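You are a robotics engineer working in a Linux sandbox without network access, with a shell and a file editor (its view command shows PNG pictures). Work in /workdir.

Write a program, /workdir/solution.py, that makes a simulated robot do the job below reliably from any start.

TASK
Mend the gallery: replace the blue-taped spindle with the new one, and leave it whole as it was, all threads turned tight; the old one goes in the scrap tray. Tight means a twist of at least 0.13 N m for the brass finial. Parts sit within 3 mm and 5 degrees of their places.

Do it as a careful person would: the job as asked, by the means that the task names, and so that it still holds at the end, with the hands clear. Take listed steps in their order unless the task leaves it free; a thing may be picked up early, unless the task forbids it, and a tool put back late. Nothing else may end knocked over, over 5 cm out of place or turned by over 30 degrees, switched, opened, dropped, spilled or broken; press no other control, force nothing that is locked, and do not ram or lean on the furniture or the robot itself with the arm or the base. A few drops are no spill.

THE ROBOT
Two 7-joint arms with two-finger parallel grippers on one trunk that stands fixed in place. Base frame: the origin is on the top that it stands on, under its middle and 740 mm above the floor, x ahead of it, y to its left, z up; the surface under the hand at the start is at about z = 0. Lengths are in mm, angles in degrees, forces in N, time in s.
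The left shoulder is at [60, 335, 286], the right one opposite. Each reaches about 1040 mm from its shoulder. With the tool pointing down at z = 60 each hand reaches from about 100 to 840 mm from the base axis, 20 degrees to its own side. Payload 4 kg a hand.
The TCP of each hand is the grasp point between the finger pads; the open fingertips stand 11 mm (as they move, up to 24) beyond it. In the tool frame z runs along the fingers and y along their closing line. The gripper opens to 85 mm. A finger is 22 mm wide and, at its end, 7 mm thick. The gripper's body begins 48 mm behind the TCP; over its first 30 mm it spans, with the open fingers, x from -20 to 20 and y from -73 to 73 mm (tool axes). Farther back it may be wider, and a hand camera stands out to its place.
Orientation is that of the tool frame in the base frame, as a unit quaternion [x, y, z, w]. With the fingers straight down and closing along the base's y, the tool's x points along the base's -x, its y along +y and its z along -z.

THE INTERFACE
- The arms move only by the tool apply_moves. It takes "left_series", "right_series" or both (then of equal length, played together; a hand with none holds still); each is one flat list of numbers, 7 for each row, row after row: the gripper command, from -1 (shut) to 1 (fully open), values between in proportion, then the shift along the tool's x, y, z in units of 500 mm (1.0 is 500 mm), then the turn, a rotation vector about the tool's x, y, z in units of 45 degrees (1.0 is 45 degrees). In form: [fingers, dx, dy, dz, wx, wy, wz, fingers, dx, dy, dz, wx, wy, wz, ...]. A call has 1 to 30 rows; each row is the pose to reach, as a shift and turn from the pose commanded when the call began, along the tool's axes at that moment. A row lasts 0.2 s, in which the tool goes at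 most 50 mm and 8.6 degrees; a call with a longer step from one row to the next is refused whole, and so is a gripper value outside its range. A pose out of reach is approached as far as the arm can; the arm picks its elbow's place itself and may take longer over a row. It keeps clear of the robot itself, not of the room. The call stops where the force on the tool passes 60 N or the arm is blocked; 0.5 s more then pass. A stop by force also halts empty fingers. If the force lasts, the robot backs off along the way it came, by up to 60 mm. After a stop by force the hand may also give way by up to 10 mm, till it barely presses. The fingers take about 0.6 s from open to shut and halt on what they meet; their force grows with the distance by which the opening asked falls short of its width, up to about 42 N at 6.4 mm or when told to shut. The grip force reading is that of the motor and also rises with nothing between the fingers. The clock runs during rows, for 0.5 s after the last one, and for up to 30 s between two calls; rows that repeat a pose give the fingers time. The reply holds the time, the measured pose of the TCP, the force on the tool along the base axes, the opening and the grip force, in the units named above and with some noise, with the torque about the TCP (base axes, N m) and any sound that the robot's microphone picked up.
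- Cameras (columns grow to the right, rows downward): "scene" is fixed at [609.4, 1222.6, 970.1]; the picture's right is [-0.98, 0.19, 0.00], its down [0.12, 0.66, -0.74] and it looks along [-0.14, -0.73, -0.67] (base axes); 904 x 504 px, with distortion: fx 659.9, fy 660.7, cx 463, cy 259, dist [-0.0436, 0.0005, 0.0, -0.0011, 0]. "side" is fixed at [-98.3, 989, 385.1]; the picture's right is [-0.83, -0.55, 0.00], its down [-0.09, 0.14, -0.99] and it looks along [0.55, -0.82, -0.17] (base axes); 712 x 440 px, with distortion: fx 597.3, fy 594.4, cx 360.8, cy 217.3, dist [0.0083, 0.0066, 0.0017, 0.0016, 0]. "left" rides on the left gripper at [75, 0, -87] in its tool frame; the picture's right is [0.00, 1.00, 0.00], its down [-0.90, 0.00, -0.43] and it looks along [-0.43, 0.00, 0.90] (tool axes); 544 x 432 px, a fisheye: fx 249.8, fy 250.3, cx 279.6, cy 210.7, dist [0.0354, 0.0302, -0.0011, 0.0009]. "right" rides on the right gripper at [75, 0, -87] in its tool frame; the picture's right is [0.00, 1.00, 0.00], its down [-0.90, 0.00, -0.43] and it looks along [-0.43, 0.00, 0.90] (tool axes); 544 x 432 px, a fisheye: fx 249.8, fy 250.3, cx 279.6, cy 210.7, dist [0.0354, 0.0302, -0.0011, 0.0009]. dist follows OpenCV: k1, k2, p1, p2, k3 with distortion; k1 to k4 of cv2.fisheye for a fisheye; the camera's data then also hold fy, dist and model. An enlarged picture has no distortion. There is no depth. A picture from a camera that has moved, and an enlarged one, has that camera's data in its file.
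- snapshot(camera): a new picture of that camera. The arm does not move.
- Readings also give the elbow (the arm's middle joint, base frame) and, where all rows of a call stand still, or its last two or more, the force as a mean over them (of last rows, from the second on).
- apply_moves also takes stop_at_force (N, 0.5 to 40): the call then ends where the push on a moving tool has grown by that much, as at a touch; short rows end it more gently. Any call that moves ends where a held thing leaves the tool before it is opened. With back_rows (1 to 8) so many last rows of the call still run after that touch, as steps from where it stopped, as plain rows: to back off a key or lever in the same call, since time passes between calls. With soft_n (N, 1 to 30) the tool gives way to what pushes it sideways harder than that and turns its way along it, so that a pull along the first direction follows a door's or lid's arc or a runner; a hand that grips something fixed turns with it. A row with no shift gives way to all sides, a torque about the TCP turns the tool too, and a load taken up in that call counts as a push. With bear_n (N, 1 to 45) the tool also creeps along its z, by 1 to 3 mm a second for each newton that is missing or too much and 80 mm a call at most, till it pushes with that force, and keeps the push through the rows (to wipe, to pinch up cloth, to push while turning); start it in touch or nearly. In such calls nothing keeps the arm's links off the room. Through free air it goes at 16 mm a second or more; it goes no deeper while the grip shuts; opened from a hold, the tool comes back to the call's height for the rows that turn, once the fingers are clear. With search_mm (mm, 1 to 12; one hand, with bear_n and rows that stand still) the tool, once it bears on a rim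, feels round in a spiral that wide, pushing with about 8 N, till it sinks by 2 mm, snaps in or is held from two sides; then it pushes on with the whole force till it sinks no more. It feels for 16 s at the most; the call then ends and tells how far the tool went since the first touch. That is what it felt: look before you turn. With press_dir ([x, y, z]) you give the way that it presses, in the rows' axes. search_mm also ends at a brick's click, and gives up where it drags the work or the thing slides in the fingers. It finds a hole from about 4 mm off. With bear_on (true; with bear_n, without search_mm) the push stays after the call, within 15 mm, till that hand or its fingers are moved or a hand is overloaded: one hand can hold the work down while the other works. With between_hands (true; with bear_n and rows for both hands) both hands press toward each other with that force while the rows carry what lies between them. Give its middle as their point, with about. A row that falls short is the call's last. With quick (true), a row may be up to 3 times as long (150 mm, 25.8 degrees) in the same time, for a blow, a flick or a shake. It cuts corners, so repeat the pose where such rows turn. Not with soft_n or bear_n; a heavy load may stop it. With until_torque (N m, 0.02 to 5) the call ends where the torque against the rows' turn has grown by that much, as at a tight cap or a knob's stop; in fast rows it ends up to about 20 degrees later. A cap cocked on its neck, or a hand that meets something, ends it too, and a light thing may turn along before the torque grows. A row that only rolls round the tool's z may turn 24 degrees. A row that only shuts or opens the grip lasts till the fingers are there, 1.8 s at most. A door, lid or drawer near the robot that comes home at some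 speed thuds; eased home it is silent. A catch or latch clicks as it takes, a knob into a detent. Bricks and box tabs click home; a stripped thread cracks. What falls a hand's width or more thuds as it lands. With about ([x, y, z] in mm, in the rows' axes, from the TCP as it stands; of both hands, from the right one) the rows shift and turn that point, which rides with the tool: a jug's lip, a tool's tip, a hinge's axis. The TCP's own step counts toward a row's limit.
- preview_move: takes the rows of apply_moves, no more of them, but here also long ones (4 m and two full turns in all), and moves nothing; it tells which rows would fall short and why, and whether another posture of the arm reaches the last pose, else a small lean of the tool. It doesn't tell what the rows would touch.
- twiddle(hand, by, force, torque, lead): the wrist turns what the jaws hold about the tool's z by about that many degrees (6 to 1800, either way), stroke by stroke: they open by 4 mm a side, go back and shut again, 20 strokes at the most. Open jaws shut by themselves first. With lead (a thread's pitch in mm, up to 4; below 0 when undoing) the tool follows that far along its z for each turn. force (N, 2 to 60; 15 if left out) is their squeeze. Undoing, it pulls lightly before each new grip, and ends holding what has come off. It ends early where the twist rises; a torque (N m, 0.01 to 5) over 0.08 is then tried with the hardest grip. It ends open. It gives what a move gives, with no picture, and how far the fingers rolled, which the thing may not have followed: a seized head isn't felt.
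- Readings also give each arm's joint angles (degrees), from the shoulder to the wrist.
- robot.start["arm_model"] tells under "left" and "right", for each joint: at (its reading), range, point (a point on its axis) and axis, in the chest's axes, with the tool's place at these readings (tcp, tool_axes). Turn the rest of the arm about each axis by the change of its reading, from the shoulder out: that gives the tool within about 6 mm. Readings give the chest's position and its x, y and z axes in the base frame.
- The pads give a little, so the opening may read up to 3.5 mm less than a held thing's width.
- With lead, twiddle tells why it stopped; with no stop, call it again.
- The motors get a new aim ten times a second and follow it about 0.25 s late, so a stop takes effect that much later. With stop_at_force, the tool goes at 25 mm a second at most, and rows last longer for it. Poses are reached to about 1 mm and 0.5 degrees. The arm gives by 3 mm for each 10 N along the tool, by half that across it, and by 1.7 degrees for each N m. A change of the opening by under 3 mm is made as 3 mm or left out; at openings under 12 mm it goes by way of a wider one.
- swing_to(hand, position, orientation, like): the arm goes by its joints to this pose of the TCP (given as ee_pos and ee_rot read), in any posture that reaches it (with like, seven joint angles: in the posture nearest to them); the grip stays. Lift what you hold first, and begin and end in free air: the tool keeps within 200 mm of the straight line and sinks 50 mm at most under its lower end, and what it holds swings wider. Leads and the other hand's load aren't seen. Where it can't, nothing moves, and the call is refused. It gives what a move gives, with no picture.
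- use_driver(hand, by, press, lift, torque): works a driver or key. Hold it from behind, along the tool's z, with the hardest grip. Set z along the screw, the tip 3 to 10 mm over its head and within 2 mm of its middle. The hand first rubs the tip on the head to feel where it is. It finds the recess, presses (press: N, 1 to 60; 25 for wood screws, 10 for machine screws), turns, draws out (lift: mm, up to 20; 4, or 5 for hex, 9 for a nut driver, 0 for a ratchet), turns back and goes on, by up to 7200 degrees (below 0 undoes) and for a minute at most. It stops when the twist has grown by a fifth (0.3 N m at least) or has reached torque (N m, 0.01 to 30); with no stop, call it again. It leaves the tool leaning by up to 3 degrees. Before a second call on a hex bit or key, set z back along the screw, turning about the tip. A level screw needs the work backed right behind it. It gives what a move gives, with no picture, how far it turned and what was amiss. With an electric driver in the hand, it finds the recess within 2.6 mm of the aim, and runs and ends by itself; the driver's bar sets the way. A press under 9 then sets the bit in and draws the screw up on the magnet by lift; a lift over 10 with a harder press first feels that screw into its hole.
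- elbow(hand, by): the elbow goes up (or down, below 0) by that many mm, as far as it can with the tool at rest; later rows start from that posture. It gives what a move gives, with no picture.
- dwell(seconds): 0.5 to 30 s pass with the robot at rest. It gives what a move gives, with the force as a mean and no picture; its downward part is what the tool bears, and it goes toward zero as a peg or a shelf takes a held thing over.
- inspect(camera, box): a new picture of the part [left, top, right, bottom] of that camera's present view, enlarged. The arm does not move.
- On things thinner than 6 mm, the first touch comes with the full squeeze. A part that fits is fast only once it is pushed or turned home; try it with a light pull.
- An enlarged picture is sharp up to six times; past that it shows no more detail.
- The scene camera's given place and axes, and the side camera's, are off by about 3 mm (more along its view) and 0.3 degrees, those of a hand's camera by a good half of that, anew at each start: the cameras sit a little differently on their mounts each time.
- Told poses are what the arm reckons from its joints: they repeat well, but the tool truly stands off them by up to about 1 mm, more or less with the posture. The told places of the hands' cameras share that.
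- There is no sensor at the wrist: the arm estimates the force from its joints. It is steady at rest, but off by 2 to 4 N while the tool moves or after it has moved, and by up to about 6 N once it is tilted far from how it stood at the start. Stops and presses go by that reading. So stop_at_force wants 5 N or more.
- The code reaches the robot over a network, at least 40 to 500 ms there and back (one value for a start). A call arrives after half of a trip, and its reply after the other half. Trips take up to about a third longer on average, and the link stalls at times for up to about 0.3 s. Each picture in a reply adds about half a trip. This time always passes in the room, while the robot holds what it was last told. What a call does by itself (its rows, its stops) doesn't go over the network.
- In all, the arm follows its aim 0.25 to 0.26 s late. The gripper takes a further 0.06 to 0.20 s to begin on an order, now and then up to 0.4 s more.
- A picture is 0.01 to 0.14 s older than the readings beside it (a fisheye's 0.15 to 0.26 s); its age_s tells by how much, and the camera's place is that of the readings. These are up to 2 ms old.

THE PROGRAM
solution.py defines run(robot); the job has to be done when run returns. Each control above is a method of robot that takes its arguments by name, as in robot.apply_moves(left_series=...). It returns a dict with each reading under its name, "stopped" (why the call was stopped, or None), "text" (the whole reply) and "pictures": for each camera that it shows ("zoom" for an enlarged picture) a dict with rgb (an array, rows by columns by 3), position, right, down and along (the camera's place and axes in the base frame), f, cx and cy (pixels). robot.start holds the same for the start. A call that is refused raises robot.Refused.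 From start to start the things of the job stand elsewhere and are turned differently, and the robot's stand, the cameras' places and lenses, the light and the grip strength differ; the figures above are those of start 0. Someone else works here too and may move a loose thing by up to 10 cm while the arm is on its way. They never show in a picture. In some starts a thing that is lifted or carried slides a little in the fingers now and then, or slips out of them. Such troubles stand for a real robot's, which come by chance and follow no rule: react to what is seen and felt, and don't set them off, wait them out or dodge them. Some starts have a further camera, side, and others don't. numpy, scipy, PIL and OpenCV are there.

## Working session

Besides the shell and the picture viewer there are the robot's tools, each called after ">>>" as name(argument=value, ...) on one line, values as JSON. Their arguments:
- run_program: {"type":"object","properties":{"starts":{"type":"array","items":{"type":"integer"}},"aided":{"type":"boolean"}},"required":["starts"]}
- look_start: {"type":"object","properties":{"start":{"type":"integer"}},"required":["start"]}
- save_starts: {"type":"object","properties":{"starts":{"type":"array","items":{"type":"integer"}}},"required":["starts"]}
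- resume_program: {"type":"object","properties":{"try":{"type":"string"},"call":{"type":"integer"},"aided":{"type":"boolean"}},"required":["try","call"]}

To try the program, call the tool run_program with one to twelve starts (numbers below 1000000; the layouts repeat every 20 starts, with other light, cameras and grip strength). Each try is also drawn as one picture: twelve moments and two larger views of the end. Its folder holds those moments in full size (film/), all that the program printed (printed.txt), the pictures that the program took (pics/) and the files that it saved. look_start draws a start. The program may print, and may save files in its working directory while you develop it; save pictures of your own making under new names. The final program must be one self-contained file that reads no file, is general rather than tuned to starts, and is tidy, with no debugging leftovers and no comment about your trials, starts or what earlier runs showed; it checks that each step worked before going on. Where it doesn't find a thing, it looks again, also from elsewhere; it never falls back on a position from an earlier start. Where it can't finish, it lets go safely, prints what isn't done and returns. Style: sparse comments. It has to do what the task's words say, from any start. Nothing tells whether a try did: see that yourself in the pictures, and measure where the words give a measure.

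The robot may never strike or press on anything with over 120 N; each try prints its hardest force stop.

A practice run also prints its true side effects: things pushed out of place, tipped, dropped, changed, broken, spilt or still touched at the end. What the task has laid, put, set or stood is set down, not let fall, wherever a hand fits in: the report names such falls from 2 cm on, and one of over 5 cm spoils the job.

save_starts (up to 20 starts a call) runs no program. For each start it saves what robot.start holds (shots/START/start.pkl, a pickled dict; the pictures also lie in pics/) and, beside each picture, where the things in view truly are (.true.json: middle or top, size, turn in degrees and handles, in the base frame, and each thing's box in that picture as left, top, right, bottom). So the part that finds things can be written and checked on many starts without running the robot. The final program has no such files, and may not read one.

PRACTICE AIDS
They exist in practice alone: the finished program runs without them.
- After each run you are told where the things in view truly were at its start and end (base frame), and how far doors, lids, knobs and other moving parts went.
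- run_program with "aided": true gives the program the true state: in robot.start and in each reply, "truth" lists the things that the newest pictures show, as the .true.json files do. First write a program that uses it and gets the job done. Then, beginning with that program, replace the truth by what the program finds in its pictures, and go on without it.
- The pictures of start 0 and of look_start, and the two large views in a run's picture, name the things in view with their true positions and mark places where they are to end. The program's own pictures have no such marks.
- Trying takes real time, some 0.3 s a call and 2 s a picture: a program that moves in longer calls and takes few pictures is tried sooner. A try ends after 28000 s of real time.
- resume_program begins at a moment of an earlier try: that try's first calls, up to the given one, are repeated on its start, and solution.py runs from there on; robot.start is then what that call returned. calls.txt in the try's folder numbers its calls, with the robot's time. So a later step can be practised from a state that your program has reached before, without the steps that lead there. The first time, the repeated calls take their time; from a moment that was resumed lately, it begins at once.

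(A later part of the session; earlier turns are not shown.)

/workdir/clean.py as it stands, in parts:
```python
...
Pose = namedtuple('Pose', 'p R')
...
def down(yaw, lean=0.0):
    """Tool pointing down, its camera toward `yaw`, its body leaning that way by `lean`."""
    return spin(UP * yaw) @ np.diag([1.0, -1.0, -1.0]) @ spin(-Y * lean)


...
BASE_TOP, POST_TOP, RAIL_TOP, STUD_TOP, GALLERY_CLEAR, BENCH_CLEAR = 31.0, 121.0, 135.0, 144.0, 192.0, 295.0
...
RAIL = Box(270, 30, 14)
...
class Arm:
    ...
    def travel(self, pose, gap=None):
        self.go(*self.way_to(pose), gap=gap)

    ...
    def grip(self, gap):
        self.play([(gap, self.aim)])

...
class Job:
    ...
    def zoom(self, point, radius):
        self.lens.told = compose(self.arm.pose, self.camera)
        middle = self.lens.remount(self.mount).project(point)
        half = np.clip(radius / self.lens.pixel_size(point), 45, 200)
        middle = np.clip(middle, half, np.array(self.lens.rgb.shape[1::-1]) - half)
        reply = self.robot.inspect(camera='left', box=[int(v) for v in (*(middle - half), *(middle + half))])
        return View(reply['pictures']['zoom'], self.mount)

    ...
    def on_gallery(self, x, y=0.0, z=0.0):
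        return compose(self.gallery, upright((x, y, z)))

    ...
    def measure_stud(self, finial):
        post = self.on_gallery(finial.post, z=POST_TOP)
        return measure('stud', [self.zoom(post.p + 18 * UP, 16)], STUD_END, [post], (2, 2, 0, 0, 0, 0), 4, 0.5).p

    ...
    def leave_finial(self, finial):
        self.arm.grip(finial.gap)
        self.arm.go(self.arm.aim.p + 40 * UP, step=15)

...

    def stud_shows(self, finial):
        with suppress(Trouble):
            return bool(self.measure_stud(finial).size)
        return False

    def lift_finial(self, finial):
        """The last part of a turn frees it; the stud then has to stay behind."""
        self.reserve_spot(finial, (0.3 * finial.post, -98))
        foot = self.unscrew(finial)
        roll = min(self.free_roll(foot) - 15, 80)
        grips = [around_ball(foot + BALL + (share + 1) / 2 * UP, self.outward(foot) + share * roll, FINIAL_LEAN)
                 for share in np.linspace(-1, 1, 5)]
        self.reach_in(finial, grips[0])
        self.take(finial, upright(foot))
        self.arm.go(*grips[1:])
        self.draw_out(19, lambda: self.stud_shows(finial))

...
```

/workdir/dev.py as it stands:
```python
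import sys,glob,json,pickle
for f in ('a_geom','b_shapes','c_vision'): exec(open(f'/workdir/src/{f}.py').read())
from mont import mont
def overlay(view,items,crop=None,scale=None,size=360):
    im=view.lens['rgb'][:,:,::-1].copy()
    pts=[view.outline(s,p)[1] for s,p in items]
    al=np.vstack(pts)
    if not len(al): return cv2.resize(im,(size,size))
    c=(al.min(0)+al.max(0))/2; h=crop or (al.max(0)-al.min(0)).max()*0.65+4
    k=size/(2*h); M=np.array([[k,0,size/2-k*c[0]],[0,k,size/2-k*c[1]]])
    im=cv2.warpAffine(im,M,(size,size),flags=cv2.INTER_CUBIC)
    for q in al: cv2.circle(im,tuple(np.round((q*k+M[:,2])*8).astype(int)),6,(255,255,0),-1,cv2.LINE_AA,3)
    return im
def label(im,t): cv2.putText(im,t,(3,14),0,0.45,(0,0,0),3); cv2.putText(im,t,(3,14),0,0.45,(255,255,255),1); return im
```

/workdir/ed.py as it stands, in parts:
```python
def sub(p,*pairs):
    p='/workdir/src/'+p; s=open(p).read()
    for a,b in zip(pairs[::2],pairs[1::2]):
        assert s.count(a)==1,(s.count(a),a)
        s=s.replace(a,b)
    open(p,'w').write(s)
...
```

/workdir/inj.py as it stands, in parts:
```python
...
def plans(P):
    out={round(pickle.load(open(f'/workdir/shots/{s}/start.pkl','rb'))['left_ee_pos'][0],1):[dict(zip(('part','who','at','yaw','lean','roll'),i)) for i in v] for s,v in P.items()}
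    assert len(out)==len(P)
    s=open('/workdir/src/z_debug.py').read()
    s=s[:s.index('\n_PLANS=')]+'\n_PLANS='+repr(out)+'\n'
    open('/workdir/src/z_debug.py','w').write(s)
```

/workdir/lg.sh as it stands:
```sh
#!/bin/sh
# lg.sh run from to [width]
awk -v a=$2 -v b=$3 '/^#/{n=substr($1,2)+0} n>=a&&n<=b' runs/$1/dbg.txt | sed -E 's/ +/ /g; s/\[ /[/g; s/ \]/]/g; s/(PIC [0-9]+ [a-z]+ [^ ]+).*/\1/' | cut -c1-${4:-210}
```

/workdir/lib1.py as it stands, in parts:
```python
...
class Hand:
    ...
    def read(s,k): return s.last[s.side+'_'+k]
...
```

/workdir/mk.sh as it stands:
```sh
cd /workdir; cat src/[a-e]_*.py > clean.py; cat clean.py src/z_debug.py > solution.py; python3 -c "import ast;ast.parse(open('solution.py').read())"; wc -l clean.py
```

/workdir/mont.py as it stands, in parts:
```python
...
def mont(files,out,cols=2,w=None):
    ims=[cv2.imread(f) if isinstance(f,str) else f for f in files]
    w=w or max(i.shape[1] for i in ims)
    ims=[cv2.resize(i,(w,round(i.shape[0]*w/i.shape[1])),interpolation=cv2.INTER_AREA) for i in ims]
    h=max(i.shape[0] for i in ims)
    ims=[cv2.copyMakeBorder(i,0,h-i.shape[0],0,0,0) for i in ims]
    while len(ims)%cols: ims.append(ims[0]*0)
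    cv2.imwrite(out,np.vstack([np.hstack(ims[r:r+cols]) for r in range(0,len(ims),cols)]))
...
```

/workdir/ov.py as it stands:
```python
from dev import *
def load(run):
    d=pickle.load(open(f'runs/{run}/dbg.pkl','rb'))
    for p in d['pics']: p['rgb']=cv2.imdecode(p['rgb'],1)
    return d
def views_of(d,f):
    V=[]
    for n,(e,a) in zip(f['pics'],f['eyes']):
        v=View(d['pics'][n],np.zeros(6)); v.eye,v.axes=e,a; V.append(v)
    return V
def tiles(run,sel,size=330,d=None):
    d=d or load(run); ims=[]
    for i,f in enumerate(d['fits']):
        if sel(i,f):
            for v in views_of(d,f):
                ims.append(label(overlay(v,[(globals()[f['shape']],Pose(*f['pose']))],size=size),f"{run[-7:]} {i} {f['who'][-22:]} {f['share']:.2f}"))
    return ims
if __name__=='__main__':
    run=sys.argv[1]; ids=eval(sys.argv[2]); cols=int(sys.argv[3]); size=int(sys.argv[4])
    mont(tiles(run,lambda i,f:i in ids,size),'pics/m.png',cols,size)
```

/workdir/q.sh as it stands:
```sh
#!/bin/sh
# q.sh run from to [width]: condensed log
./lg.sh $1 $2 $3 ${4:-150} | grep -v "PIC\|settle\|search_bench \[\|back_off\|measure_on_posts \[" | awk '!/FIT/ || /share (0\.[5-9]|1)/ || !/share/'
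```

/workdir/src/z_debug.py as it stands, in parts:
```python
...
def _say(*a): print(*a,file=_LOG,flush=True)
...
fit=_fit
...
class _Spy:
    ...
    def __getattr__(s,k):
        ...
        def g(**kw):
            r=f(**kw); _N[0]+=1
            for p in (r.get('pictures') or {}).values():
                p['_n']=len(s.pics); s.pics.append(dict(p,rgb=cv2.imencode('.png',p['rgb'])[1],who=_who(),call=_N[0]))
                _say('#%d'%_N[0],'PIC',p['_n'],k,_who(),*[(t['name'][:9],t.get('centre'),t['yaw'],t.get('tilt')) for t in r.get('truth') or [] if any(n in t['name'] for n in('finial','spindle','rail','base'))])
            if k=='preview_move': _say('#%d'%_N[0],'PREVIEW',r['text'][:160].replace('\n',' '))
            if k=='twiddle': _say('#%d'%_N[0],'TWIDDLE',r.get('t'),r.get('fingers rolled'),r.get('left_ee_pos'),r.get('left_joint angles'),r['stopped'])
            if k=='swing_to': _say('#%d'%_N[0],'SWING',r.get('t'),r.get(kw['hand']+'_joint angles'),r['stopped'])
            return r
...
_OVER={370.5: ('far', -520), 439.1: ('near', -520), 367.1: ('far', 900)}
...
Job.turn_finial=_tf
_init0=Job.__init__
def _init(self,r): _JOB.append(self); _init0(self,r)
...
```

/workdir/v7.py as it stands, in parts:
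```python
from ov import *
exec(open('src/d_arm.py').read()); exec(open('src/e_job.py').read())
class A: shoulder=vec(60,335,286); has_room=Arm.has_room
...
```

>>> run_program(starts=[7518,3,18,6])

```text
start 7518: the program ran to its end; ended at 1010 s after 351 calls; force stops 0; side effects: none; picture: runs/042_start7518/film.png
truly, at the start (base frame, mm): spindle middle [416.0, 290.0, 76.0], turned -180.0 degrees; spindle middle [372.0, 290.0, 76.0], turned -180.0 degrees; spindle middle [565.0, 276.0, 67.0], turned -172.0 degrees; spindle middle [284.0, 290.0, 76.0], turned -180.0 degrees; top rail middle [350.0, 290.0, 128.0], turned 180.0 degrees; brass finial middle [462.0, 290.0, 155.0], turned -180.0 degrees; brass finial middle [238.0, 290.0, 155.0], turned -180.0 degrees; blue-taped spindle middle [328.0, 290.0, 76.0], turned -180.0 degrees; scrap tray top [683.0, 224.0, 4.0], turned -177.0 degrees; broad diamond middle [375.0, -22.0, 10.0], turned -86.0 degrees; broad diamond middle [470.0, 25.0, 10.0], turned -83.0 degrees; broad diamond middle [280.0, 25.0, 10.0], turned -96.0 degrees; broad diamond middle [470.0, -70.0, 10.0], turned -99.0 degrees; broad diamond middle [280.0, -70.0, 10.0], turned -82.0 degrees; parquetry leaflet middle [639.0, -90.0, 133.0], turned -90.0 degrees; gallery base middle [350.0, 290.0, 77.0], turned -180.0 degrees
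truly, at the end (base frame, mm): spindle middle [416.0, 291.0, 76.0], turned -179.0 degrees; spindle middle [372.0, 291.0, 76.0], turned -178.0 degrees; spindle middle [328.0, 291.0, 76.0], turned -170.0 degrees; spindle middle [284.0, 290.0, 76.0], turned -180.0 degrees; top rail middle [351.0, 291.0, 128.0], turned -180.0 degrees; brass finial middle [462.0, 291.0, 155.0], turned -129.0 degrees; brass finial middle [238.0, 290.0, 155.0], turned -143.0 degrees; blue-taped spindle middle [680.0, 226.0, 12.0], turned 4.0 degrees; scrap tray top [683.0, 224.0, 4.0], turned -177.0 degrees; gallery base middle [350.0, 290.0, 77.0], turned -180.0 degrees; spindle block middle [565.0, 276.0, 11.0], turned -172.0 degrees; ten-sided frame middle [335.0, -250.0, 12.0], turned -90.0 degrees; slim diamond middle [375.0, -478.0, 10.0], turned -86.0 degrees; slim diamond middle [470.0, -430.0, 10.0], turned -99.0 degrees

start 3: the program ran to its end; ended at 993 s after 387 calls; force stops 0; side effects: none; picture: runs/042_start3/film.png
truly, at the start (base frame, mm): spindle middle [416.0, 290.0, 76.0], turned -180.0 degrees; spindle middle [372.0, 290.0, 76.0], turned -180.0 degrees; spindle middle [566.0, 259.0, 67.0], turned -160.0 degrees; spindle middle [284.0, 290.0, 76.0], turned -180.0 degrees; top rail middle [350.0, 290.0, 128.0], turned 180.0 degrees; brass finial middle [462.0, 290.0, 155.0], turned -180.0 degrees; brass finial middle [238.0, 290.0, 155.0], turned -180.0 degrees; blue-taped spindle middle [328.0, 290.0, 76.0], turned -180.0 degrees; scrap tray top [687.0, 262.0, 4.0], turned -180.0 degrees; broad diamond middle [375.0, -22.0, 10.0], turned -86.0 degrees; broad diamond middle [280.0, 25.0, 10.0], turned -96.0 degrees; broad diamond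 middle [470.0, 25.0, 10.0], turned -83.0 degrees; broad diamond middle [280.0, -70.0, 10.0], turned -82.0 degrees; broad diamond middle [470.0, -70.0, 10.0], turned -99.0 degrees; parquetry leaflet middle [639.0, -90.0, 133.0], turned -90.0 degrees; gallery base middle [350.0, 290.0, 77.0], turned -180.0 degrees
truly, at the end (base frame, mm): spindle middle [415.0, 290.0, 76.0], turned 180.0 degrees; spindle middle [371.0, 290.0, 76.0], turned -180.0 degrees; spindle middle [327.0, 290.0, 76.0], turned -160.0 degrees; spindle middle [283.0, 290.0, 76.0], turned -180.0 degrees; top rail middle [349.0, 290.0, 128.0], turned -180.0 degrees; brass finial middle [461.0, 291.0, 155.0], turned 36.0 degrees; brass finial middle [237.0, 289.0, 155.0], turned -128.0 degrees; blue-taped spindle middle [684.0, 264.0, 12.0], turned 0.0 degrees; scrap tray top [689.0, 262.0, 4.0], turned 180.0 degrees; gallery base middle [349.0, 290.0, 77.0], turned -180.0 degrees; spindle block middle [566.0, 259.0, 11.0], turned -160.0 degrees; ten-sided frame middle [335.0, -250.0, 12.0], turned -90.0 degrees; slim diamond middle [375.0, -478.0, 10.0], turned -86.0 degrees; slim diamond middle [470.0, -430.0, 10.0], turned -99.0 degrees
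INJECT turn -2680.0
FAILED bring rail | the rail is not where it should be | t 518.6 #209
FAILED see_rail_home rail | the rail is not where it should be | t 529.7 #215

start 18: the program ran to its end; ended at 1068 s after 416 calls; force stops 0; side effects: none; picture: runs/042_start18/film.png
truly, at the start (base frame, mm): spindle middle [416.0, 290.0, 76.0], turned -180.0 degrees; spindle middle [372.0, 290.0, 76.0], turned -180.0 degrees; spindle middle [565.0, 276.0, 67.0], turned -172.0 degrees; spindle middle [284.0, 290.0, 76.0], turned -180.0 degrees; top rail middle [350.0, 290.0, 128.0], turned 180.0 degrees; brass finial middle [462.0, 290.0, 155.0], turned -180.0 degrees; brass finial middle [238.0, 290.0, 155.0], turned -180.0 degrees; blue-taped spindle middle [328.0, 290.0, 76.0], turned -180.0 degrees; scrap tray top [683.0, 224.0, 4.0], turned -177.0 degrees; broad diamond middle [375.0, -22.0, 10.0], turned -86.0 degrees; broad diamond middle [470.0, 25.0, 10.0], turned -83.0 degrees; broad diamond middle [280.0, 25.0, 10.0], turned -96.0 degrees; broad diamond middle [470.0, -70.0, 10.0], turned -99.0 degrees; broad diamond middle [280.0, -70.0, 10.0], turned -82.0 degrees; parquetry leaflet middle [639.0, -90.0, 133.0], turned -90.0 degrees; gallery base middle [350.0, 290.0, 77.0], turned -180.0 degrees
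truly, at the end (base frame, mm): spindle middle [415.0, 290.0, 76.0], turned 180.0 degrees; spindle middle [371.0, 290.0, 76.0], turned -180.0 degrees; spindle middle [327.0, 290.0, 76.0], turned -171.0 degrees; spindle middle [283.0, 289.0, 76.0], turned -180.0 degrees; top rail middle [348.0, 290.0, 128.0], turned -180.0 degrees; brass finial middle [461.0, 291.0, 155.0], turned -127.0 degrees; brass finial middle [237.0, 289.0, 155.0], turned 165.0 degrees; blue-taped spindle middle [680.0, 225.0, 12.0], turned 3.0 degrees; scrap tray top [683.0, 224.0, 4.0], turned -177.0 degrees; gallery base middle [349.0, 290.0, 77.0], turned -180.0 degrees; spindle block middle [565.0, 276.0, 11.0], turned -172.0 degrees; ten-sided frame middle [335.0, -250.0, 12.0], turned -90.0 degrees; slim diamond middle [375.0, -478.0, 10.0], turned -86.0 degrees; slim diamond middle [470.0, -430.0, 10.0], turned -99.0 degrees
INJECT turn -2680.0
FAILED bring near finial | the near finial does not come free | t 349.4 #114
FAILED see_stud_bare near finial | the stud is not where it should be | t 354.4 #118

start 6: the program ran to its end; ended at 916 s after 362 calls; force stops 0; side effects: none; picture: runs/042_start6/film.png
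truly, at the start (base frame, mm): spindle middle [416.0, 290.0, 76.0], turned -180.0 degrees; spindle middle [372.0, 290.0, 76.0], turned -180.0 degrees; spindle middle [543.0, 353.0, 67.0], turned 176.0 degrees; spindle middle [284.0, 290.0, 76.0], turned -180.0 degrees; top rail middle [350.0, 290.0, 128.0], turned 180.0 degrees; brass finial middle [462.0, 290.0, 155.0], turned -180.0 degrees; brass finial middle [238.0, 290.0, 155.0], turned -180.0 degrees; blue-taped spindle middle [328.0, 290.0, 76.0], turned -180.0 degrees; scrap tray top [664.0, 249.0, 4.0], turned -171.0 degrees; broad diamond middle [470.0, 25.0, 10.0], turned -83.0 degrees; parquetry leaflet middle [639.0, -90.0, 133.0], turned -90.0 degrees; broad diamond middle [375.0, -22.0, 10.0], turned -86.0 degrees; broad diamond middle [470.0, -70.0, 10.0], turned -99.0 degrees; broad diamond middle [280.0, 25.0, 10.0], turned -96.0 degrees; gallery base middle [350.0, 290.0, 77.0], turned -180.0 degrees; broad diamond middle [280.0, -70.0, 10.0], turned -82.0 degrees
truly, at the end (base frame, mm): spindle middle [416.0, 290.0, 76.0], turned 180.0 degrees; spindle middle [372.0, 290.0, 76.0], turned 180.0 degrees; spindle middle [328.0, 289.0, 76.0], turned 176.0 degrees; spindle middle [285.0, 289.0, 76.0], turned -179.0 degrees; top rail middle [350.0, 290.0, 128.0], turned -180.0 degrees; brass finial middle [462.0, 291.0, 155.0], turned 118.0 degrees; brass finial middle [238.0, 289.0, 155.0], turned -127.0 degrees; blue-taped spindle middle [661.0, 248.0, 12.0], turned 8.0 degrees; scrap tray top [665.0, 249.0, 4.0], turned -171.0 degrees; gallery base middle [350.0, 290.0, 77.0], turned -180.0 degrees; spindle block middle [543.0, 353.0, 11.0], turned 176.0 degrees; ten-sided frame middle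 [335.0, -250.0, 12.0], turned -90.0 degrees; slim diamond middle [375.0, -478.0, 10.0], turned -86.0 degrees; slim diamond middle [470.0, -430.0, 10.0], turned -99.0 degrees; scrap tray middle [665.0, 249.0, 18.0], turned -171.0 degrees
INJECT turn -1260.0
```

```bash
cd /workdir; grep -h "TURN" runs/042_start*/dbg.txt | tr '\n' ';'; echo; echo --- 18; ./q.sh 042_start18 92 135 170 | cut -c1-170; echo --- 3; ./lg.sh 042_start3 196 222 170 | grep -v "settle\|back_off"
```

```text
  TURN far finial -2160;  TURN near finial -2680;  TURN far finial 2160;  TURN near finial 2160;  TURN far finial -2680;  TURN near finial -2160;  TURN far finial 2160;  TURN near finial 2160;  TURN far finial -1260;  TURN far finial -787;  TURN near finial -2160;  TURN far finial 2160;  TURN near finial 2160;  TURN far finial -2160;  TURN near finial -2160;  TURN far finial 2160;  TURN near finial 2160;
--- 18
#92 309.6 loosen/unscrew/measure_on_post [237.8 289.8 217.2] e [-0.4 0.1 0.2] yaw 65.6 [0. -0.3] F [0.0, -0.9, 0.3] Mz 0.21 w 85.1 0.0 j [-88 -40 -53 133 -32 76 -15] 
#94 314.6 loosen/unscrew/measure_on_post [238.6 289.7 217.1] e [0.4 0. 0.1] yaw -94.6 [-0.1 0.1] F [-0.7, -0.4, -0.9] Mz 0.13 w 85.1 0.0 j [-34 -13 -36 133 -9 58 98] 
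 FIT 49 loosen/unscrew/measure_on_post FINIAL [236.97 288.88 140.3] d [-1.18 -0.78 2.3] rot [0. 0. 0.] share 0.99
 FIT 50 loosen/unscrew/measure_on_post FINIAL [236.97 288.87 140.34] d [-1.18 -0.78 -0.66] rot [0. 0. 0.] share 0.99
 FIT 51 loosen/unscrew/measure_on_post RAIL [348.22 288.94 120.01] d [-0.75 0.19 -0.99] rot [0. 0. 0.09] share 0.81
#96 318.9 lift_finial/reserve_spot [330.5 199.8 260.1] e [0.4 0.3 0.1] yaw 0.1 [-0. 0.1] F [-1.5, -0.4, -1.2] Mz 0.17 w 85.1 0.0 j [-85 -18 -90 112 -20 69 2] 
#98 322.2 lift_finial/unscrew/measure_on_post [238. 289.9 217.] e [-0.2 0.2 0.] yaw 65.6 [-0.1 0.2] F [0.9, 0.3, 1.5] Mz 0.16 w 85.1 0.1 j [-79 -32 -54 133 -27 69 -27] 
#100 327.2 lift_finial/unscrew/measure_on_post [238.1 290.6 217.5] e [-0.1 0.9 0.5] yaw -94.6 [0.2 -0.] F [0.5, 1.1, 0.1] Mz 0.02 w 85.1 0.1 j [-28 -13 -31 134 -8 58 96] 
 FIT 54 lift_finial/unscrew/measure_on_post FINIAL [237.27 288.89 140.6] d [-0.89 -0.76 2.6] rot [0. 0. 0.] share 0.99
 FIT 55 lift_finial/unscrew/measure_on_post FINIAL [237.27 288.89 140.62] d [-0.89 -0.76 -0.38] rot [0. 0. 0.] share 0.99
 FIT 56 lift_finial/unscrew/measure_on_post RAIL [348.59 288.86 120.33] d [-0.67 0.1 -0.67] rot [0. 0. 0.12] share 0.81
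#102 329.3 lift_finial/reach_in [237.1 288. 216.9] e [-0.3 0.1 -0.1] yaw -84.1 [-0.7 7.9] F [1.2, 1.3, 0.8] Mz -0.12 w 38.5 0.1 j [-30 -11 -45 132 0 59 70] 
#103 332.1 lift_finial/reach_in/feel [237.1 288.5 174.2] e [-0.3 0.6 0.3] yaw -84.1 [-0.8 7.8] F [0.1, -0.3, 3.3] Mz 0.05 w 38.5 0.0 j [-30 -2 -51 137 7 48 58] 
#105 334.2 lift_finial/take/grip [237.2 288.6 174.4] e [-0.2 0.7 0.5] yaw -84.1 [-0.7 7.9] F [0.2, -0.3, 3.5] Mz 0.04 w 25.5 31.2 j [-30 -2 -51 137 7 48 58] 
 FIT 57 lift_finial/take FINIAL [237.31 288.67 141.] d [0.04 -0.22 0.] rot [0. 0. -0.] share 0.78
#107 339.2 lift_finial [237.8 290. 174.9] e [-0. 0.3 -0.] yaw 54.2 [-4.7 -6.5] F [1.0, -0.1, -0.7] Mz -0.16 w 25.5 31.4 j [-36 -2 -35 137 -10 50 -47] 
#108 341.0 lift_finial/draw_out/feel [237.7 289.8 194.] e [-0.1 0.1 0.1] yaw 54.2 [-4.7 -6.5] F [0.2, 1.3, -2.4] Mz -0.17 w 25.5 30.8 j [-42 -5 -38 134 -12 55 -44] 
#110 344.0 lift_finial/draw_out [238.6 290.2 182.3] e [0.8 0.5 7.4] yaw 54.2 [-4.6 -6.5] F [-3.0, 3.0, 21.5] Mz 0.01 w 25.5 31.2 j [-41 -3 -39 136 -10 52 -46] 
#111 345.8 lift_finial/draw_out/let_go/grip [238.6 290.2 182.3] e [0.8 0.5 7.4] yaw 54.2 [-4.7 -6.5] F [0.6, 0.3, -0.2] Mz -0.03 w 38.5 0.1 j [-41 -3 -39 136 -10 52 -46] 
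#112 347.2 lift_finial/draw_out/let_go [241.6 294.6 220.1] e [0.1 -0.2 0.6] yaw 54.2 [-4.6 -6.6] F [0.1, 0.6, -2.2] Mz 0.07 w 38.5 0.0 j [-42 -8 -36 131 -12 62 -41] 
FAILED bring near finial | the near finial does not come free | t 349.4 #114
#115 352.4 see_stud_bare [238.1 289.9 215.5] e [-0.1 0.2 0.5] yaw -14.4 [0. -0.] F [0.8, 1.2, -1.2] Mz 0.22 w 85.1 0.1 j [-25 -12 -30 134 -7 57 14] 
FAILED see_stud_bare near finial | the stud is not where it should be | t 354.4 #118
--- 3
#196 489.7 search_bench [350.1 131.7 214.7] e [0.1 -0.3 -0.3] yaw -115.1 [0.1 0.1] F [0.7, -0.2, 0.3] Mz 0.1 w 85.3 0.1 j [36 12 2 111 -1 57 82] 
#197 PIC 54 inspect search_bench
#198 494.6 search_bench [350.4 131.7 214.3] e [0.4 -0.3 -0.7] yaw 44.9 [-0.2 0.2] F [1.2, -1.0, -0.1] Mz 0.04 w 85.3 0.1 j [57 13 28 112 -7 57 -71] 
#199 PIC 55 inspect search_bench
 FIT 92 search_bench/pose_at_rest RAIL [350.16 130.69 0.] d [-0.72 -0.44 0.] rot [0. 0. 0.13] share 0.95
 FIT 93 search_bench/pose_at_rest RAIL [349.38 130.18 7.07] d [-0.26 -0.94 0.] rot [0. 0. -0.23] share 0.59
 FIT 94 search_bench/pose_at_rest RAIL [351.44 132.48 7.07] d [0.2 2.23 0.] rot [-0. -0. -0.31] share 0.00
 FIT 95 search_bench/pose_at_rest RAIL [348.49 126.96 5.13] d [-0.63 -0.9 0.] rot [-0. 0. 0.15] share 0.48
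 FIT 96 search_bench/pose_at_rest RAIL [349.5 134.34 5.13] d [0.38 -0.06 0.] rot [-0. -0. 0.17] share 0.31
 FIT 97 search_bench/pose_at_rest RAIL [352.98 133.7 12.19] d [0.01 1.06 0.] rot [0. 0. 0.4] share 0.42
 FIT 98 search_bench/pose_at_rest RAIL [350.55 131.35 -0.6] d [0.39 0.66 -0.6] rot [0.09 -0.26 -0.01] share 0.97
 FIT 99 search_bench/pose_at_rest RAIL [350.55 131.35 -0.6] d [1.17 1.17 -7.67] rot [0.1 -3.27 0.35] share 0.97
 FIT 100 search_bench/pose_at_rest RAIL [350.54 131.35 -0.6] d [-0.9 -1.12 -7.67] rot [0.1 2.73 0.43] share 0.97
 FIT 101 search_bench/pose_at_rest RAIL [350.55 131.33 -0.6] d [2.05 4.37 -5.73] rot [20.09 -0.21 0.02] share 0.97
 FIT 102 search_bench/pose_at_rest RAIL [350.53 131.36 -0.6] d [1.03 -2.98 -5.73] rot [-19.9 -0.31 -0.09] share 0.97
 FIT 103 search_bench/pose_at_rest RAIL [350.59 130.18 -0.99] d [-2.38 -3.53 -13.18] rot [-20.88 2.56 -0.94] share 0.66
#200 PIC 56 snapshot search_bench
#201 PREVIEW every row is in reach
#202 501.7 pick_up/reach_in [359. 130.7 214.5] e [0.8 -0. -0.5] yaw 0.0 [-0.3 0.2] F [-0.8, -0.6, -0.6] Mz 0.03 w 46.3 0.0 j [49 14 19 110 -5 58 -28] 
#204 512.5 pick_up/reach_in/feel [357.9 131.1 22.9] e [-0.3 0.4 -0.1] yaw 0.1 [-0.5 0.2] F [0.1, -0.6, 1.1] Mz 0.06 w 46.3 0.0 j [42 36 11 123 -18 22 -16] 
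#206 514.6 pick_up/take/grip [358.6 130.6 23.9] e [0.4 -0.1 0.9] yaw 0.0 [-0.2 -0.] F [-0.1, -0.5, 3.9] Mz 0.08 w 29.9 25.8 j [41 36 11 123 -18 22 -16] 
#207 PIC 57 inspect pick_up/take
 FIT 104 pick_up/take RAIL_FRONT [350.33 130.23 0.] d [0.18 -0.46 0.] rot [0. 0. 0.04] share 0.20
FAILED bring rail | the rail is not where it should be | t 518.6 #209
#210 521.6 see_rail_home/measure_on_posts [349.3 288.9 260.3] e [0.4 -0.3 0.3] yaw 70.9 [0.1 0.1] F [0.1, -0.7, 0.2] Mz 0.19 w 85.3 0.1 j [39 0 32 115 0 64 -78] 
#211 PIC 58 inspect see_rail_home/measure_on_posts
#212 526.5 see_rail_home/measure_on_posts [349.1 289. 259.8] e [0.2 -0.2 -0.2] yaw -89.4 [0.1 0.1] F [-0.4, 0.0, 0.6] Mz 0.01 w 85.3 0.1 j [33 1 26 115 0 64 82] 
#213 PIC 59 inspect see_rail_home/measure_on_posts
 FIT 105 see_rail_home/measure_on_posts RAIL [347.59 278.7 124.29] d [-1.31 -10.54 3.29] rot [0. -0.49 -0.16] share 0.26
 FIT 106 see_rail_home/measure_on_posts RAIL [338.94 280.5 128.23] d [-9.96 -8.75 -0.77] rot [0.01 -0.98 -0.01] share 0.23
 FIT 107 see_rail_home/measure_on_posts RAIL [351.83 291.09 145.24] d [2.92 1.84 1.24] rot [0. -0.03 -0.15] share 0.22
 FIT 108 see_rail_home/measure_on_posts RAIL [351.06 281.35 133.77] d [2.16 -7.89 -0.23] rot [-0. 0.03 0.42] share 0.18
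 FIT 109 see_rail_home/measure_on_posts RAIL [352.84 299.03 133.03] d [3.93 9.79 -0.97] rot [0.01 -1.1 0.11] share 0.25
FAILED see_rail_home rail | the rail is not where it should be | t 529.7 #215
#216 532.8 measure_posts [357.1 289.6 225.1] e [0.2 0.3 0.1] yaw 0.3 [-0.1 0.1] F [1.2, -0.4, 0.8] Mz 0.11 w 85.3 0.0 j [32 5 26 119 -2 57 -5] 
#217 PIC 60 inspect measure_posts
 FIT 110 measure_posts POST [236.84 288.29 121.] d [-0.07 -0.18 0.] rot [0. 0. 0.] share 0.97
#218 PIC 61 inspect measure_posts
 FIT 111 measure_posts POST [461.08 289.58 121.] d [0.17 -0.43 0.] rot [0. 0. 0.] share 0.91
#219 535.5 search_bench [350. 131.4 259.3] e [0. -0.6 -0.7] yaw 44.7 [-0.1 0.3] F [-0.3, 1.0, 0.8] Mz 0.12 w 85.3 0.0 j [57 9 27 106 -4 66 -74] 
#220 PIC 62 snapshot search_bench
#221 540.4 search_bench [350.5 132.2 260.2] e [0.5 0.2 0.2] yaw -115.4 [0.1 0.1] F [0.6, -0.5, 0.9] Mz 0.03 w 85.3 0.1 j [38 9 5 106 -1 65 82] 
#222 PIC 63 snapshot search_bench
```

```bash
cd /workdir; ./lg.sh 042_start18 108 150 150 | grep -v "settle" | grep -v "^#.*PIC" | cut -c1-150 | head -50; ./lg.sh 042_start3 223 232 150 | grep "FIT\|FAILED" | head -8; python3 - <<'E'
from ov import *
d=load('042_start18'); ims=tiles('042_start18',lambda i,f:i in (57,58,59),400,d)
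ps=[p for p in d['pics'] if 118<p['call']<135][:3]
ims+=[label(cv2.resize(p['rgb'][:,:,::-1].copy(),(400,400)),str(p['call'])+p['who'][-30:]) for p in ps]
d=load('042_start3')
ims+=[label(cv2.resize(d['pics'][k]['rgb'][:,:,::-1].copy(),(400,400)),str(k)) for k in (56,57,62)]
mont(ims,'pics/m.png',3,400)
E
```

```text
#108 341.0 lift_finial/draw_out/feel [237.7 289.8 194.] e [-0.1 0.1 0.1] yaw 54.2 [-4.7 -6.5] F [0.2, 1.3, -2.4] Mz -0.17 w 25.5 30.8 j [-42 -5 -38 13
 FIT 58 lift_finial/draw_out/stud_shows/measure_stud STUD_END [242.02 286.4 121.] d [3.86 -3.26 0.] rot [0. 0. 0.] share 0.24
#110 344.0 lift_finial/draw_out [238.6 290.2 182.3] e [0.8 0.5 7.4] yaw 54.2 [-4.6 -6.5] F [-3.0, 3.0, 21.5] Mz 0.01 w 25.5 31.2 j [-41 -3 -39 136 -10
#111 345.8 lift_finial/draw_out/let_go/grip [238.6 290.2 182.3] e [0.8 0.5 7.4] yaw 54.2 [-4.7 -6.5] F [0.6, 0.3, -0.2] Mz -0.03 w 38.5 0.1 j [-41 -3 
#112 347.2 lift_finial/draw_out/let_go [241.6 294.6 220.1] e [0.1 -0.2 0.6] yaw 54.2 [-4.6 -6.6] F [0.1, 0.6, -2.2] Mz 0.07 w 38.5 0.0 j [-42 -8 -36 1
#113 348.4 back_off/grip [241.6 294.6 220.1] e [0.1 -0.2 0.6] yaw 54.2 [-4.7 -6.5] F [0.1, 0.6, -2.2] Mz 0.06 w 50.3 0.0 j [-42 -8 -36 131 -12 62 -41]
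#114 349.4 back_off [241.6 294.6 220.1] e [0.1 -0.2 0.6] yaw 54.2 [-4.7 -6.5] F [0.2, 0.6, -2.2] Mz 0.06 w 50.3 0.1 j [-42 -8 -36 131 -12 62 -41] 
FAILED bring near finial | the near finial does not come free | t 349.4 #114
#115 352.4 see_stud_bare [238.1 289.9 215.5] e [-0.1 0.2 0.5] yaw -14.4 [0. -0.] F [0.8, 1.2, -1.2] Mz 0.22 w 85.1 0.1 j [-25 -12 -30 134 -7 57 14] 
 FIT 59 see_stud_bare/measure_stud STUD_END [236.36 292.36 121.] d [-1.8 2.7 0.] rot [0. 0. 0.] share 0.10
#117 353.4 back_off/grip [238.2 289.8 215.5] e [0. 0.1 0.5] yaw -14.4 [0. -0.] F [0.8, 1.3, -1.2] Mz 0.22 w 85.1 0.0 j [-25 -12 -30 134 -7 57 14] 
#118 354.4 back_off [238.2 289.8 215.5] e [0. 0.1 0.5] yaw -14.4 [0. -0.] F [0.8, 1.3, -1.2] Mz 0.21 w 85.1 0.0 j [-25 -12 -30 134 -7 57 14] 
FAILED see_stud_bare near finial | the stud is not where it should be | t 354.4 #118
#119 357.7 search_bench [238.2 290.7 260.8] e [0.2 0.1 0.8] yaw -94.3 [0.2 0.1] F [0.0, -0.1, -1.2] Mz 0.09 w 85.1 0.1 j [-7 -15 -14 127 -4 67 89] 
#121 362.7 search_bench [238.3 291. 260.1] e [0.3 0.4 0.1] yaw 65.7 [0. 0.2] F [0.8, 0.2, -0.3] Mz 0.16 w 85.1 0.0 j [-52 -22 -42 127 -16 71 -48] 
#123 364.6 search_bench [254. 340. 216.] e [0. 0. 1.] yaw 81.2 [0. 0.] F [1.2, 1.1, -0.6] Mz 0.11 w 85.1 0.1 j [-61 -13 -46 132 -11 58 -59] 
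#125 369.5 search_bench [254.5 340. 215.4] e [0.5 0. 0.4] yaw -78.8 [-0.1 -0.1] F [1.0, 0.2, -1.0] Mz 0.13 w 85.1 0.1 j [-26 -9 -19 132 -4 56 88] 
 FIT 60 search_bench/pose_at_rest FINIAL [229.75 343.73 11.] d [-0.29 0.48 0.] rot [-0. 0. 0.28] share 0.18
 FIT 61 search_bench/pose_at_rest FINIAL [247.4 345.92 11.] d [-0.44 0.31 0.] rot [-0. 0. 1.44] share 0.15
 FIT 62 search_bench/pose_at_rest FINIAL [229.86 342.54 11.] d [0.03 1.28 0.] rot [0. 0. -5.25] share 0.19
 FIT 63 search_bench/pose_at_rest FINIAL [237.54 344.97 11.] d [-0.76 -0.65 0.] rot [0. -0. 2.2] share 0.18
 FIT 64 search_bench/pose_at_rest FINIAL [224.63 314.86 11.] d [-2.57 2.37 0.] rot [-0. 0. -3.13] share 0.15
 FIT 65 search_bench/pose_at_rest FINIAL [231.78 342.89 11.] d [-2.28 -2.7 0.] rot [0. 0. 1.42] share 0.15
 FIT 66 search_bench/pose_at_rest FINIAL [228.98 343.79 12.32] d [-0.77 0.06 1.32] rot [-0.77 -5.52 4.21] share 0.20
 FIT 67 search_bench/pose_at_rest FINIAL [250.15 345.65 12.15] d [2.75 -0.27 1.15] rot [7.54 -1.87 -6.33] share 0.17
 FIT 68 search_bench/pose_at_rest FINIAL [232.71 339.02 14.41] d [2.85 -3.52 3.41] rot [6.04 3.13 -0.46] share 0.16
 FIT 69 search_bench/pose_at_rest FINIAL [235.66 345.74 12.04] d [-1.87 0.77 1.04] rot [7.54 2.07 2.74] share 0.17
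 FIT 70 search_bench/pose_at_rest FINIAL [223.33 315.01 10.73] d [-1.31 0.15 -0.27] rot [7.87 -12.32 9.04] share 0.15
 FIT 71 search_bench/pose_at_rest FINIAL [230.8 343.26 9.25] d [-0.99 0.37 -1.75] rot [7.28 2.14 3.02] share 0.17
#127 375.1 search_bench [223.7 237.9 215.5] e [-0.3 -0.1 0.5] yaw -110.9 [-0.2 0.] F [1.0, 1.5, -0.1] Mz 0.11 w 85.1 0.1 j [-15 -12 -35 133 -8 57 96] 
#129 380.1 search_bench [224.4 238.3 215.1] e [0.4 0.3 0.1] yaw 49.3 [-0.1 0.2] F [1.0, 0.2, -0.7] Mz 0.08 w 85.1 0.0 j [-66 -33 -56 132 -29 70 -25] 
 FIT 72 search_bench/pose_at_rest FINIAL [222.21 266.02 11.] d [2.27 0.51 0.] rot [-0. -0. -2.32] share 0.24
 FIT 73 search_bench/pose_at_rest FINIAL [219.81 263.8 11.] d [2.32 1.62 0.] rot [-0. 0. -4.34] share 0.26
 FIT 74 search_bench/pose_at_rest FINIAL [230.82 263.87 11.] d [0.14 -0.76 0.] rot [-0. 0. -2.59] share 0.25
 FIT 75 search_bench/pose_at_rest FINIAL [229.56 263.33 11.] d [-0.95 1.15 0.] rot [-0. 0. 3.4] share 0.21
 FIT 76 search_bench/pose_at_rest FINIAL [222.57 264.84 11.] d [0.66 -0.03 0.] rot [-0. -0. -1.46] share 0.23
 FIT 77 search_bench/pose_at_rest FINIAL [229.34 264.27 11.] d [-1.12 -0.61 0.] rot [-0. -0. -1.12] share 0.23
 FIT 78 search_bench/pose_at_rest FINIAL [221.57 265.33 11.99] d [-0.64 -0.7 0.99] rot [-0.26 0.28 1.92] share 0.24
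 FIT 79 search_bench/pose_at_rest FINIAL [220.2 263.8 11.88] d [0.39 -0. 0.88] rot [3.42 -5.64 -0.09] share 0.28
 FIT 80 search_bench/pose_at_rest FINIAL [232.31 264.89 8.51] d [1.49 1.02 -2.49] rot [-5.88 -1.43 2.22] share 0.26
 FIT 81 search_bench/pose_at_rest FINIAL [231.22 264.08 7.99] d [1.66 0.76 -3.01] rot [-2.95 3.39 3.91] share 0.26
 FIT 82 search_bench/pose_at_rest FINIAL [223.25 264.69 12.58] d [0.68 -0.15 1.58] rot [-0.84 -0.29 -0.21] share 0.21
 FIT 83 search_bench/pose_at_rest FINIAL [229.58 264.01 12.3] d [0.24 -0.25 1.3] rot [-2.02 0.84 -0.52] share 0.23
#131 385.0 search_bench [198.2 234.4 215.4] e [0.2 0.4 0.4] yaw 39.8 [-0. 0.1] F [2.0, 1.9, -0.2] Mz 0.27 w 85.1 0.1 j [-56 -34 -50 135 -27 71 -19] 
#133 389.8 search_bench [198.3 234.1 215.4] e [0.3 0.1 0.4] yaw -112.3 [0. 0.] F [0.7, 0.2, 0.3] Mz -0.05 w 85.1 0.1 j [-4 -15 -28 135 -8 58 93] 
 FIT 84 search_bench/pose_at_rest FINIAL [194.06 261.29 11.] d [0.98 -0.22 0.] rot [-0. 0. 1.81] share 0.22
 FIT 85 search_bench/pose_at_rest FINIAL [193.44 260.52 11.] d [1.07 1.47 0.] rot [0. 0. -5.4] share 0.24
 FIT 86 search_bench/pose_at_rest FINIAL [199.78 264.18 11.] d [-0.52 -0.19 0.] rot [-0. 0. 1.82] share 0.23
 FIT 87 search_bench/pose_at_rest FINIAL [225.96 264.79 11.] d [1.15 2.41 0.] rot [-0. -0. 4.95] share 0.21
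 FIT 88 search_bench/pose_at_rest FINIAL [200.27 265.59 11.] d [-3.17 -1.12 0.] rot [-0. 0. 6.56] share 0.22
 FIT 112 search_bench/pose_at_rest RAIL [300.35 129.62 0.] d [-0.52 -0.38 0.] rot [0. 0. 0.35] share 0.92
 FIT 113 search_bench/pose_at_rest RAIL [301.37 131.38 7.07] d [0.12 2.26 0.] rot [-0. 0. -0.07] share 0.00
 FIT 114 search_bench/pose_at_rest RAIL [299.45 128.85 7.07] d [-0.19 -1.15 0.] rot [-0. -0. 0.04] share 0.59
 FIT 115 search_bench/pose_at_rest RAIL [298.75 126.15 5.13] d [-0.38 -0.58 0.] rot [0. -0. 0.37] share 0.51
 FIT 116 search_bench/pose_at_rest RAIL [300.1 133.19 5.13] d [0.1 -0.08 0.] rot [0. -0. 0.37] share 0.31
 FIT 117 search_bench/pose_at_rest RAIL [299.58 129.21 14.11] d [-0.57 -1.67 0.] rot [0. -0. -0.27] share 0.48
 FIT 118 search_bench/pose_at_rest RAIL [300.4 129.9 -0.53] d [0.05 0.28 -0.53] rot [-0.18 -0.15 -0.01] share 0.90
 FIT 119 search_bench/pose_at_rest RAIL [298.45 128.74 -4.74] d [-2.91 -2.64 -11.8] rot [-6.22 2.87 0.14] share 0.00
```

View /workdir/pics/m.png

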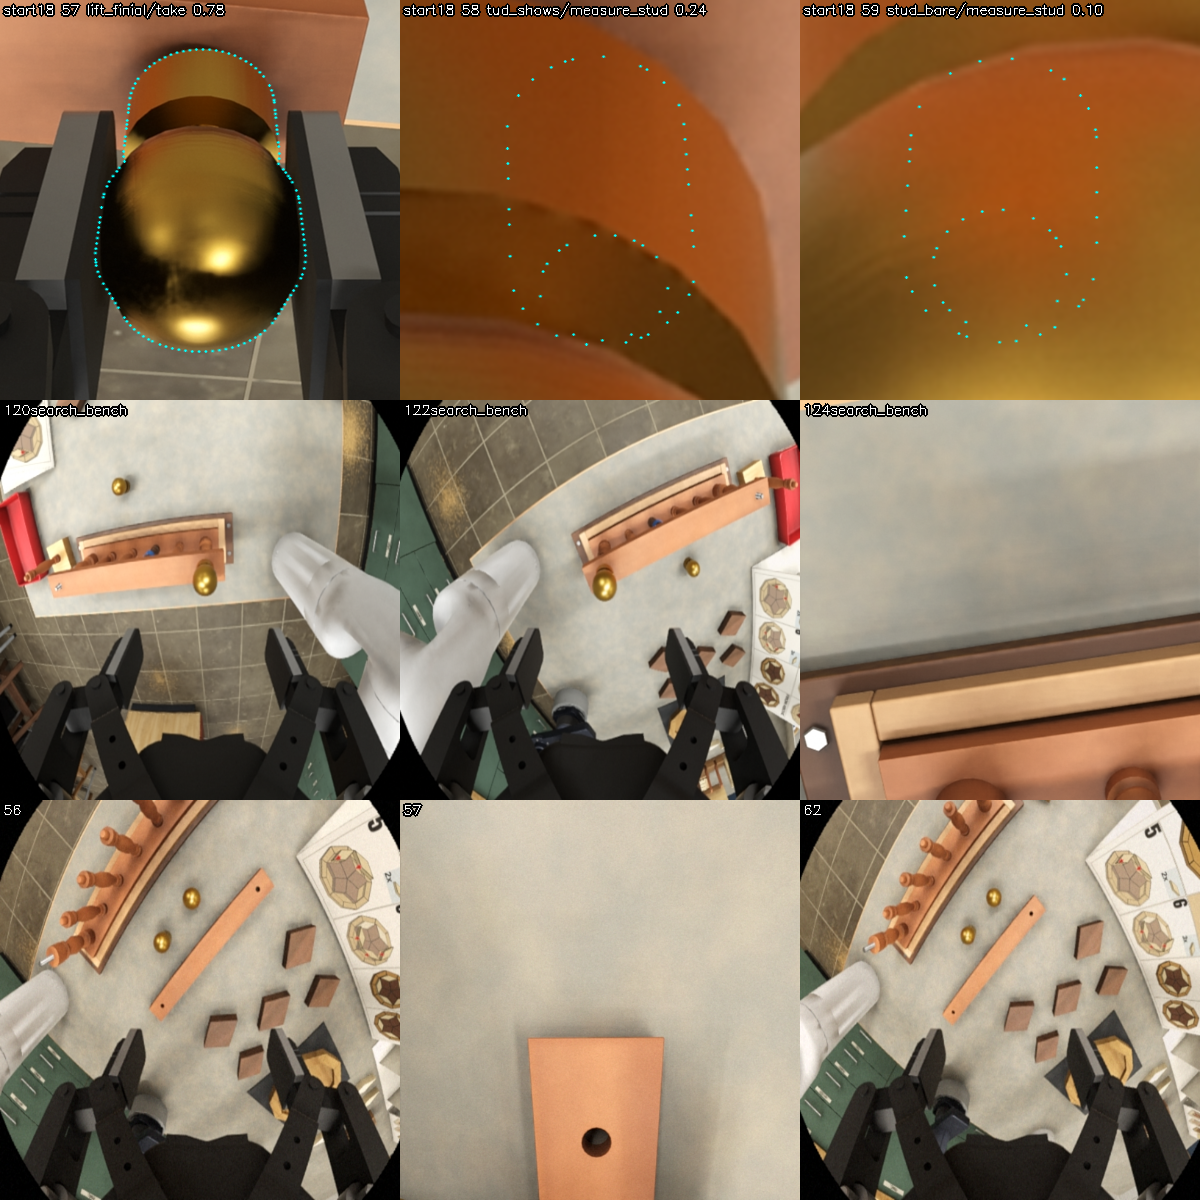

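```bash
cd /workdir; grep -l "does not come free" runs/0[34]*/dbg.txt; python3 - <<'E'
from ed import *
sub('e_job.py',
'''    def stud_shows(self, finial):
        with suppress(Trouble):
            return bool(self.measure_stud(finial).size)
        return False
''','''    def post_stays(self, finial):
        """Whether the stud still shows in its place, or else the rail's end: a finial that has slid hides the stud."""
        with suppress(Trouble):
            return bool(self.measure_stud(finial).size)
        view, home = self.zoom(self.on_gallery(finial.post, z=RAIL_TOP).p, 40), self.on_gallery(0, z=POST_TOP)
        return fit([view], RAIL, home, (2, 2, 0, 0, 0, 0.3), 3, home.R)[1] > 0.5
''',
"self.stud_shows(finial)","self.post_stays(finial)")
import pickle
key=lambda s: round(pickle.load(open(f'shots/{s}/start.pkl','rb'))['left_ee_pos'][0],1)
over={key(1):('far',380),key(2):('near',380),key(4):('far','off'),key(9):('near','off')}
s=open('z_debug_plain.py').read()
add='''_OVER=%r
_tf0=Job.turn_finial
def _tf(self,finial,foot,by):
    k=round(self.robot.start['left_ee_pos'][0],1); x=0
    if k in _OVER and _OVER[k][0] in finial.name and by<0:
        x=_OVER.pop(k)[1]; print('INJECT turn',x)
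    _say('  TURN',finial.name,round(by))
    _tf0(self,finial,foot,by+(0 if x=='off' else x))
    if x=='off':
        self.leave_finial(finial); back=self.arm.aim; self.lift_finial(finial)
        self.arm.travel(Pose(self.on_gallery(0.8*finial.post,-100,62).p,down(-90,35))); self.arm.load=None
        self.arm.grip(50); self.arm.travel(back); finial.left_at=finial.spot=None
Job.turn_finial=_tf
_ps0=Job.post_stays
def _ps(self,finial):
    view, home = self.zoom(self.on_gallery(finial.post, z=RAIL_TOP).p, 40), self.on_gallery(0, z=POST_TOP)
    _say('  RAILSHARE %%.2f'%%fit([view], RAIL, home, (2, 2, 0, 0, 0, 0.3), 3, home.R)[1])
    r=_ps0(self,finial); _say('  STAYS',r); return r
Job.post_stays=_ps
'''%over
s=s.replace("_init0=Job.__init__",add+"_init0=Job.__init__")
open('src/z_debug.py','w').write(s); print(over)
E
sh mk.sh; awk 'length>120' clean.py
```

```text
runs/042_start18/dbg.txt
{369.8: ('far', 380), 351.2: ('near', 380), 422.9: ('far', 'off'), 394.9: ('near', 'off')}
1529 clean.py
```

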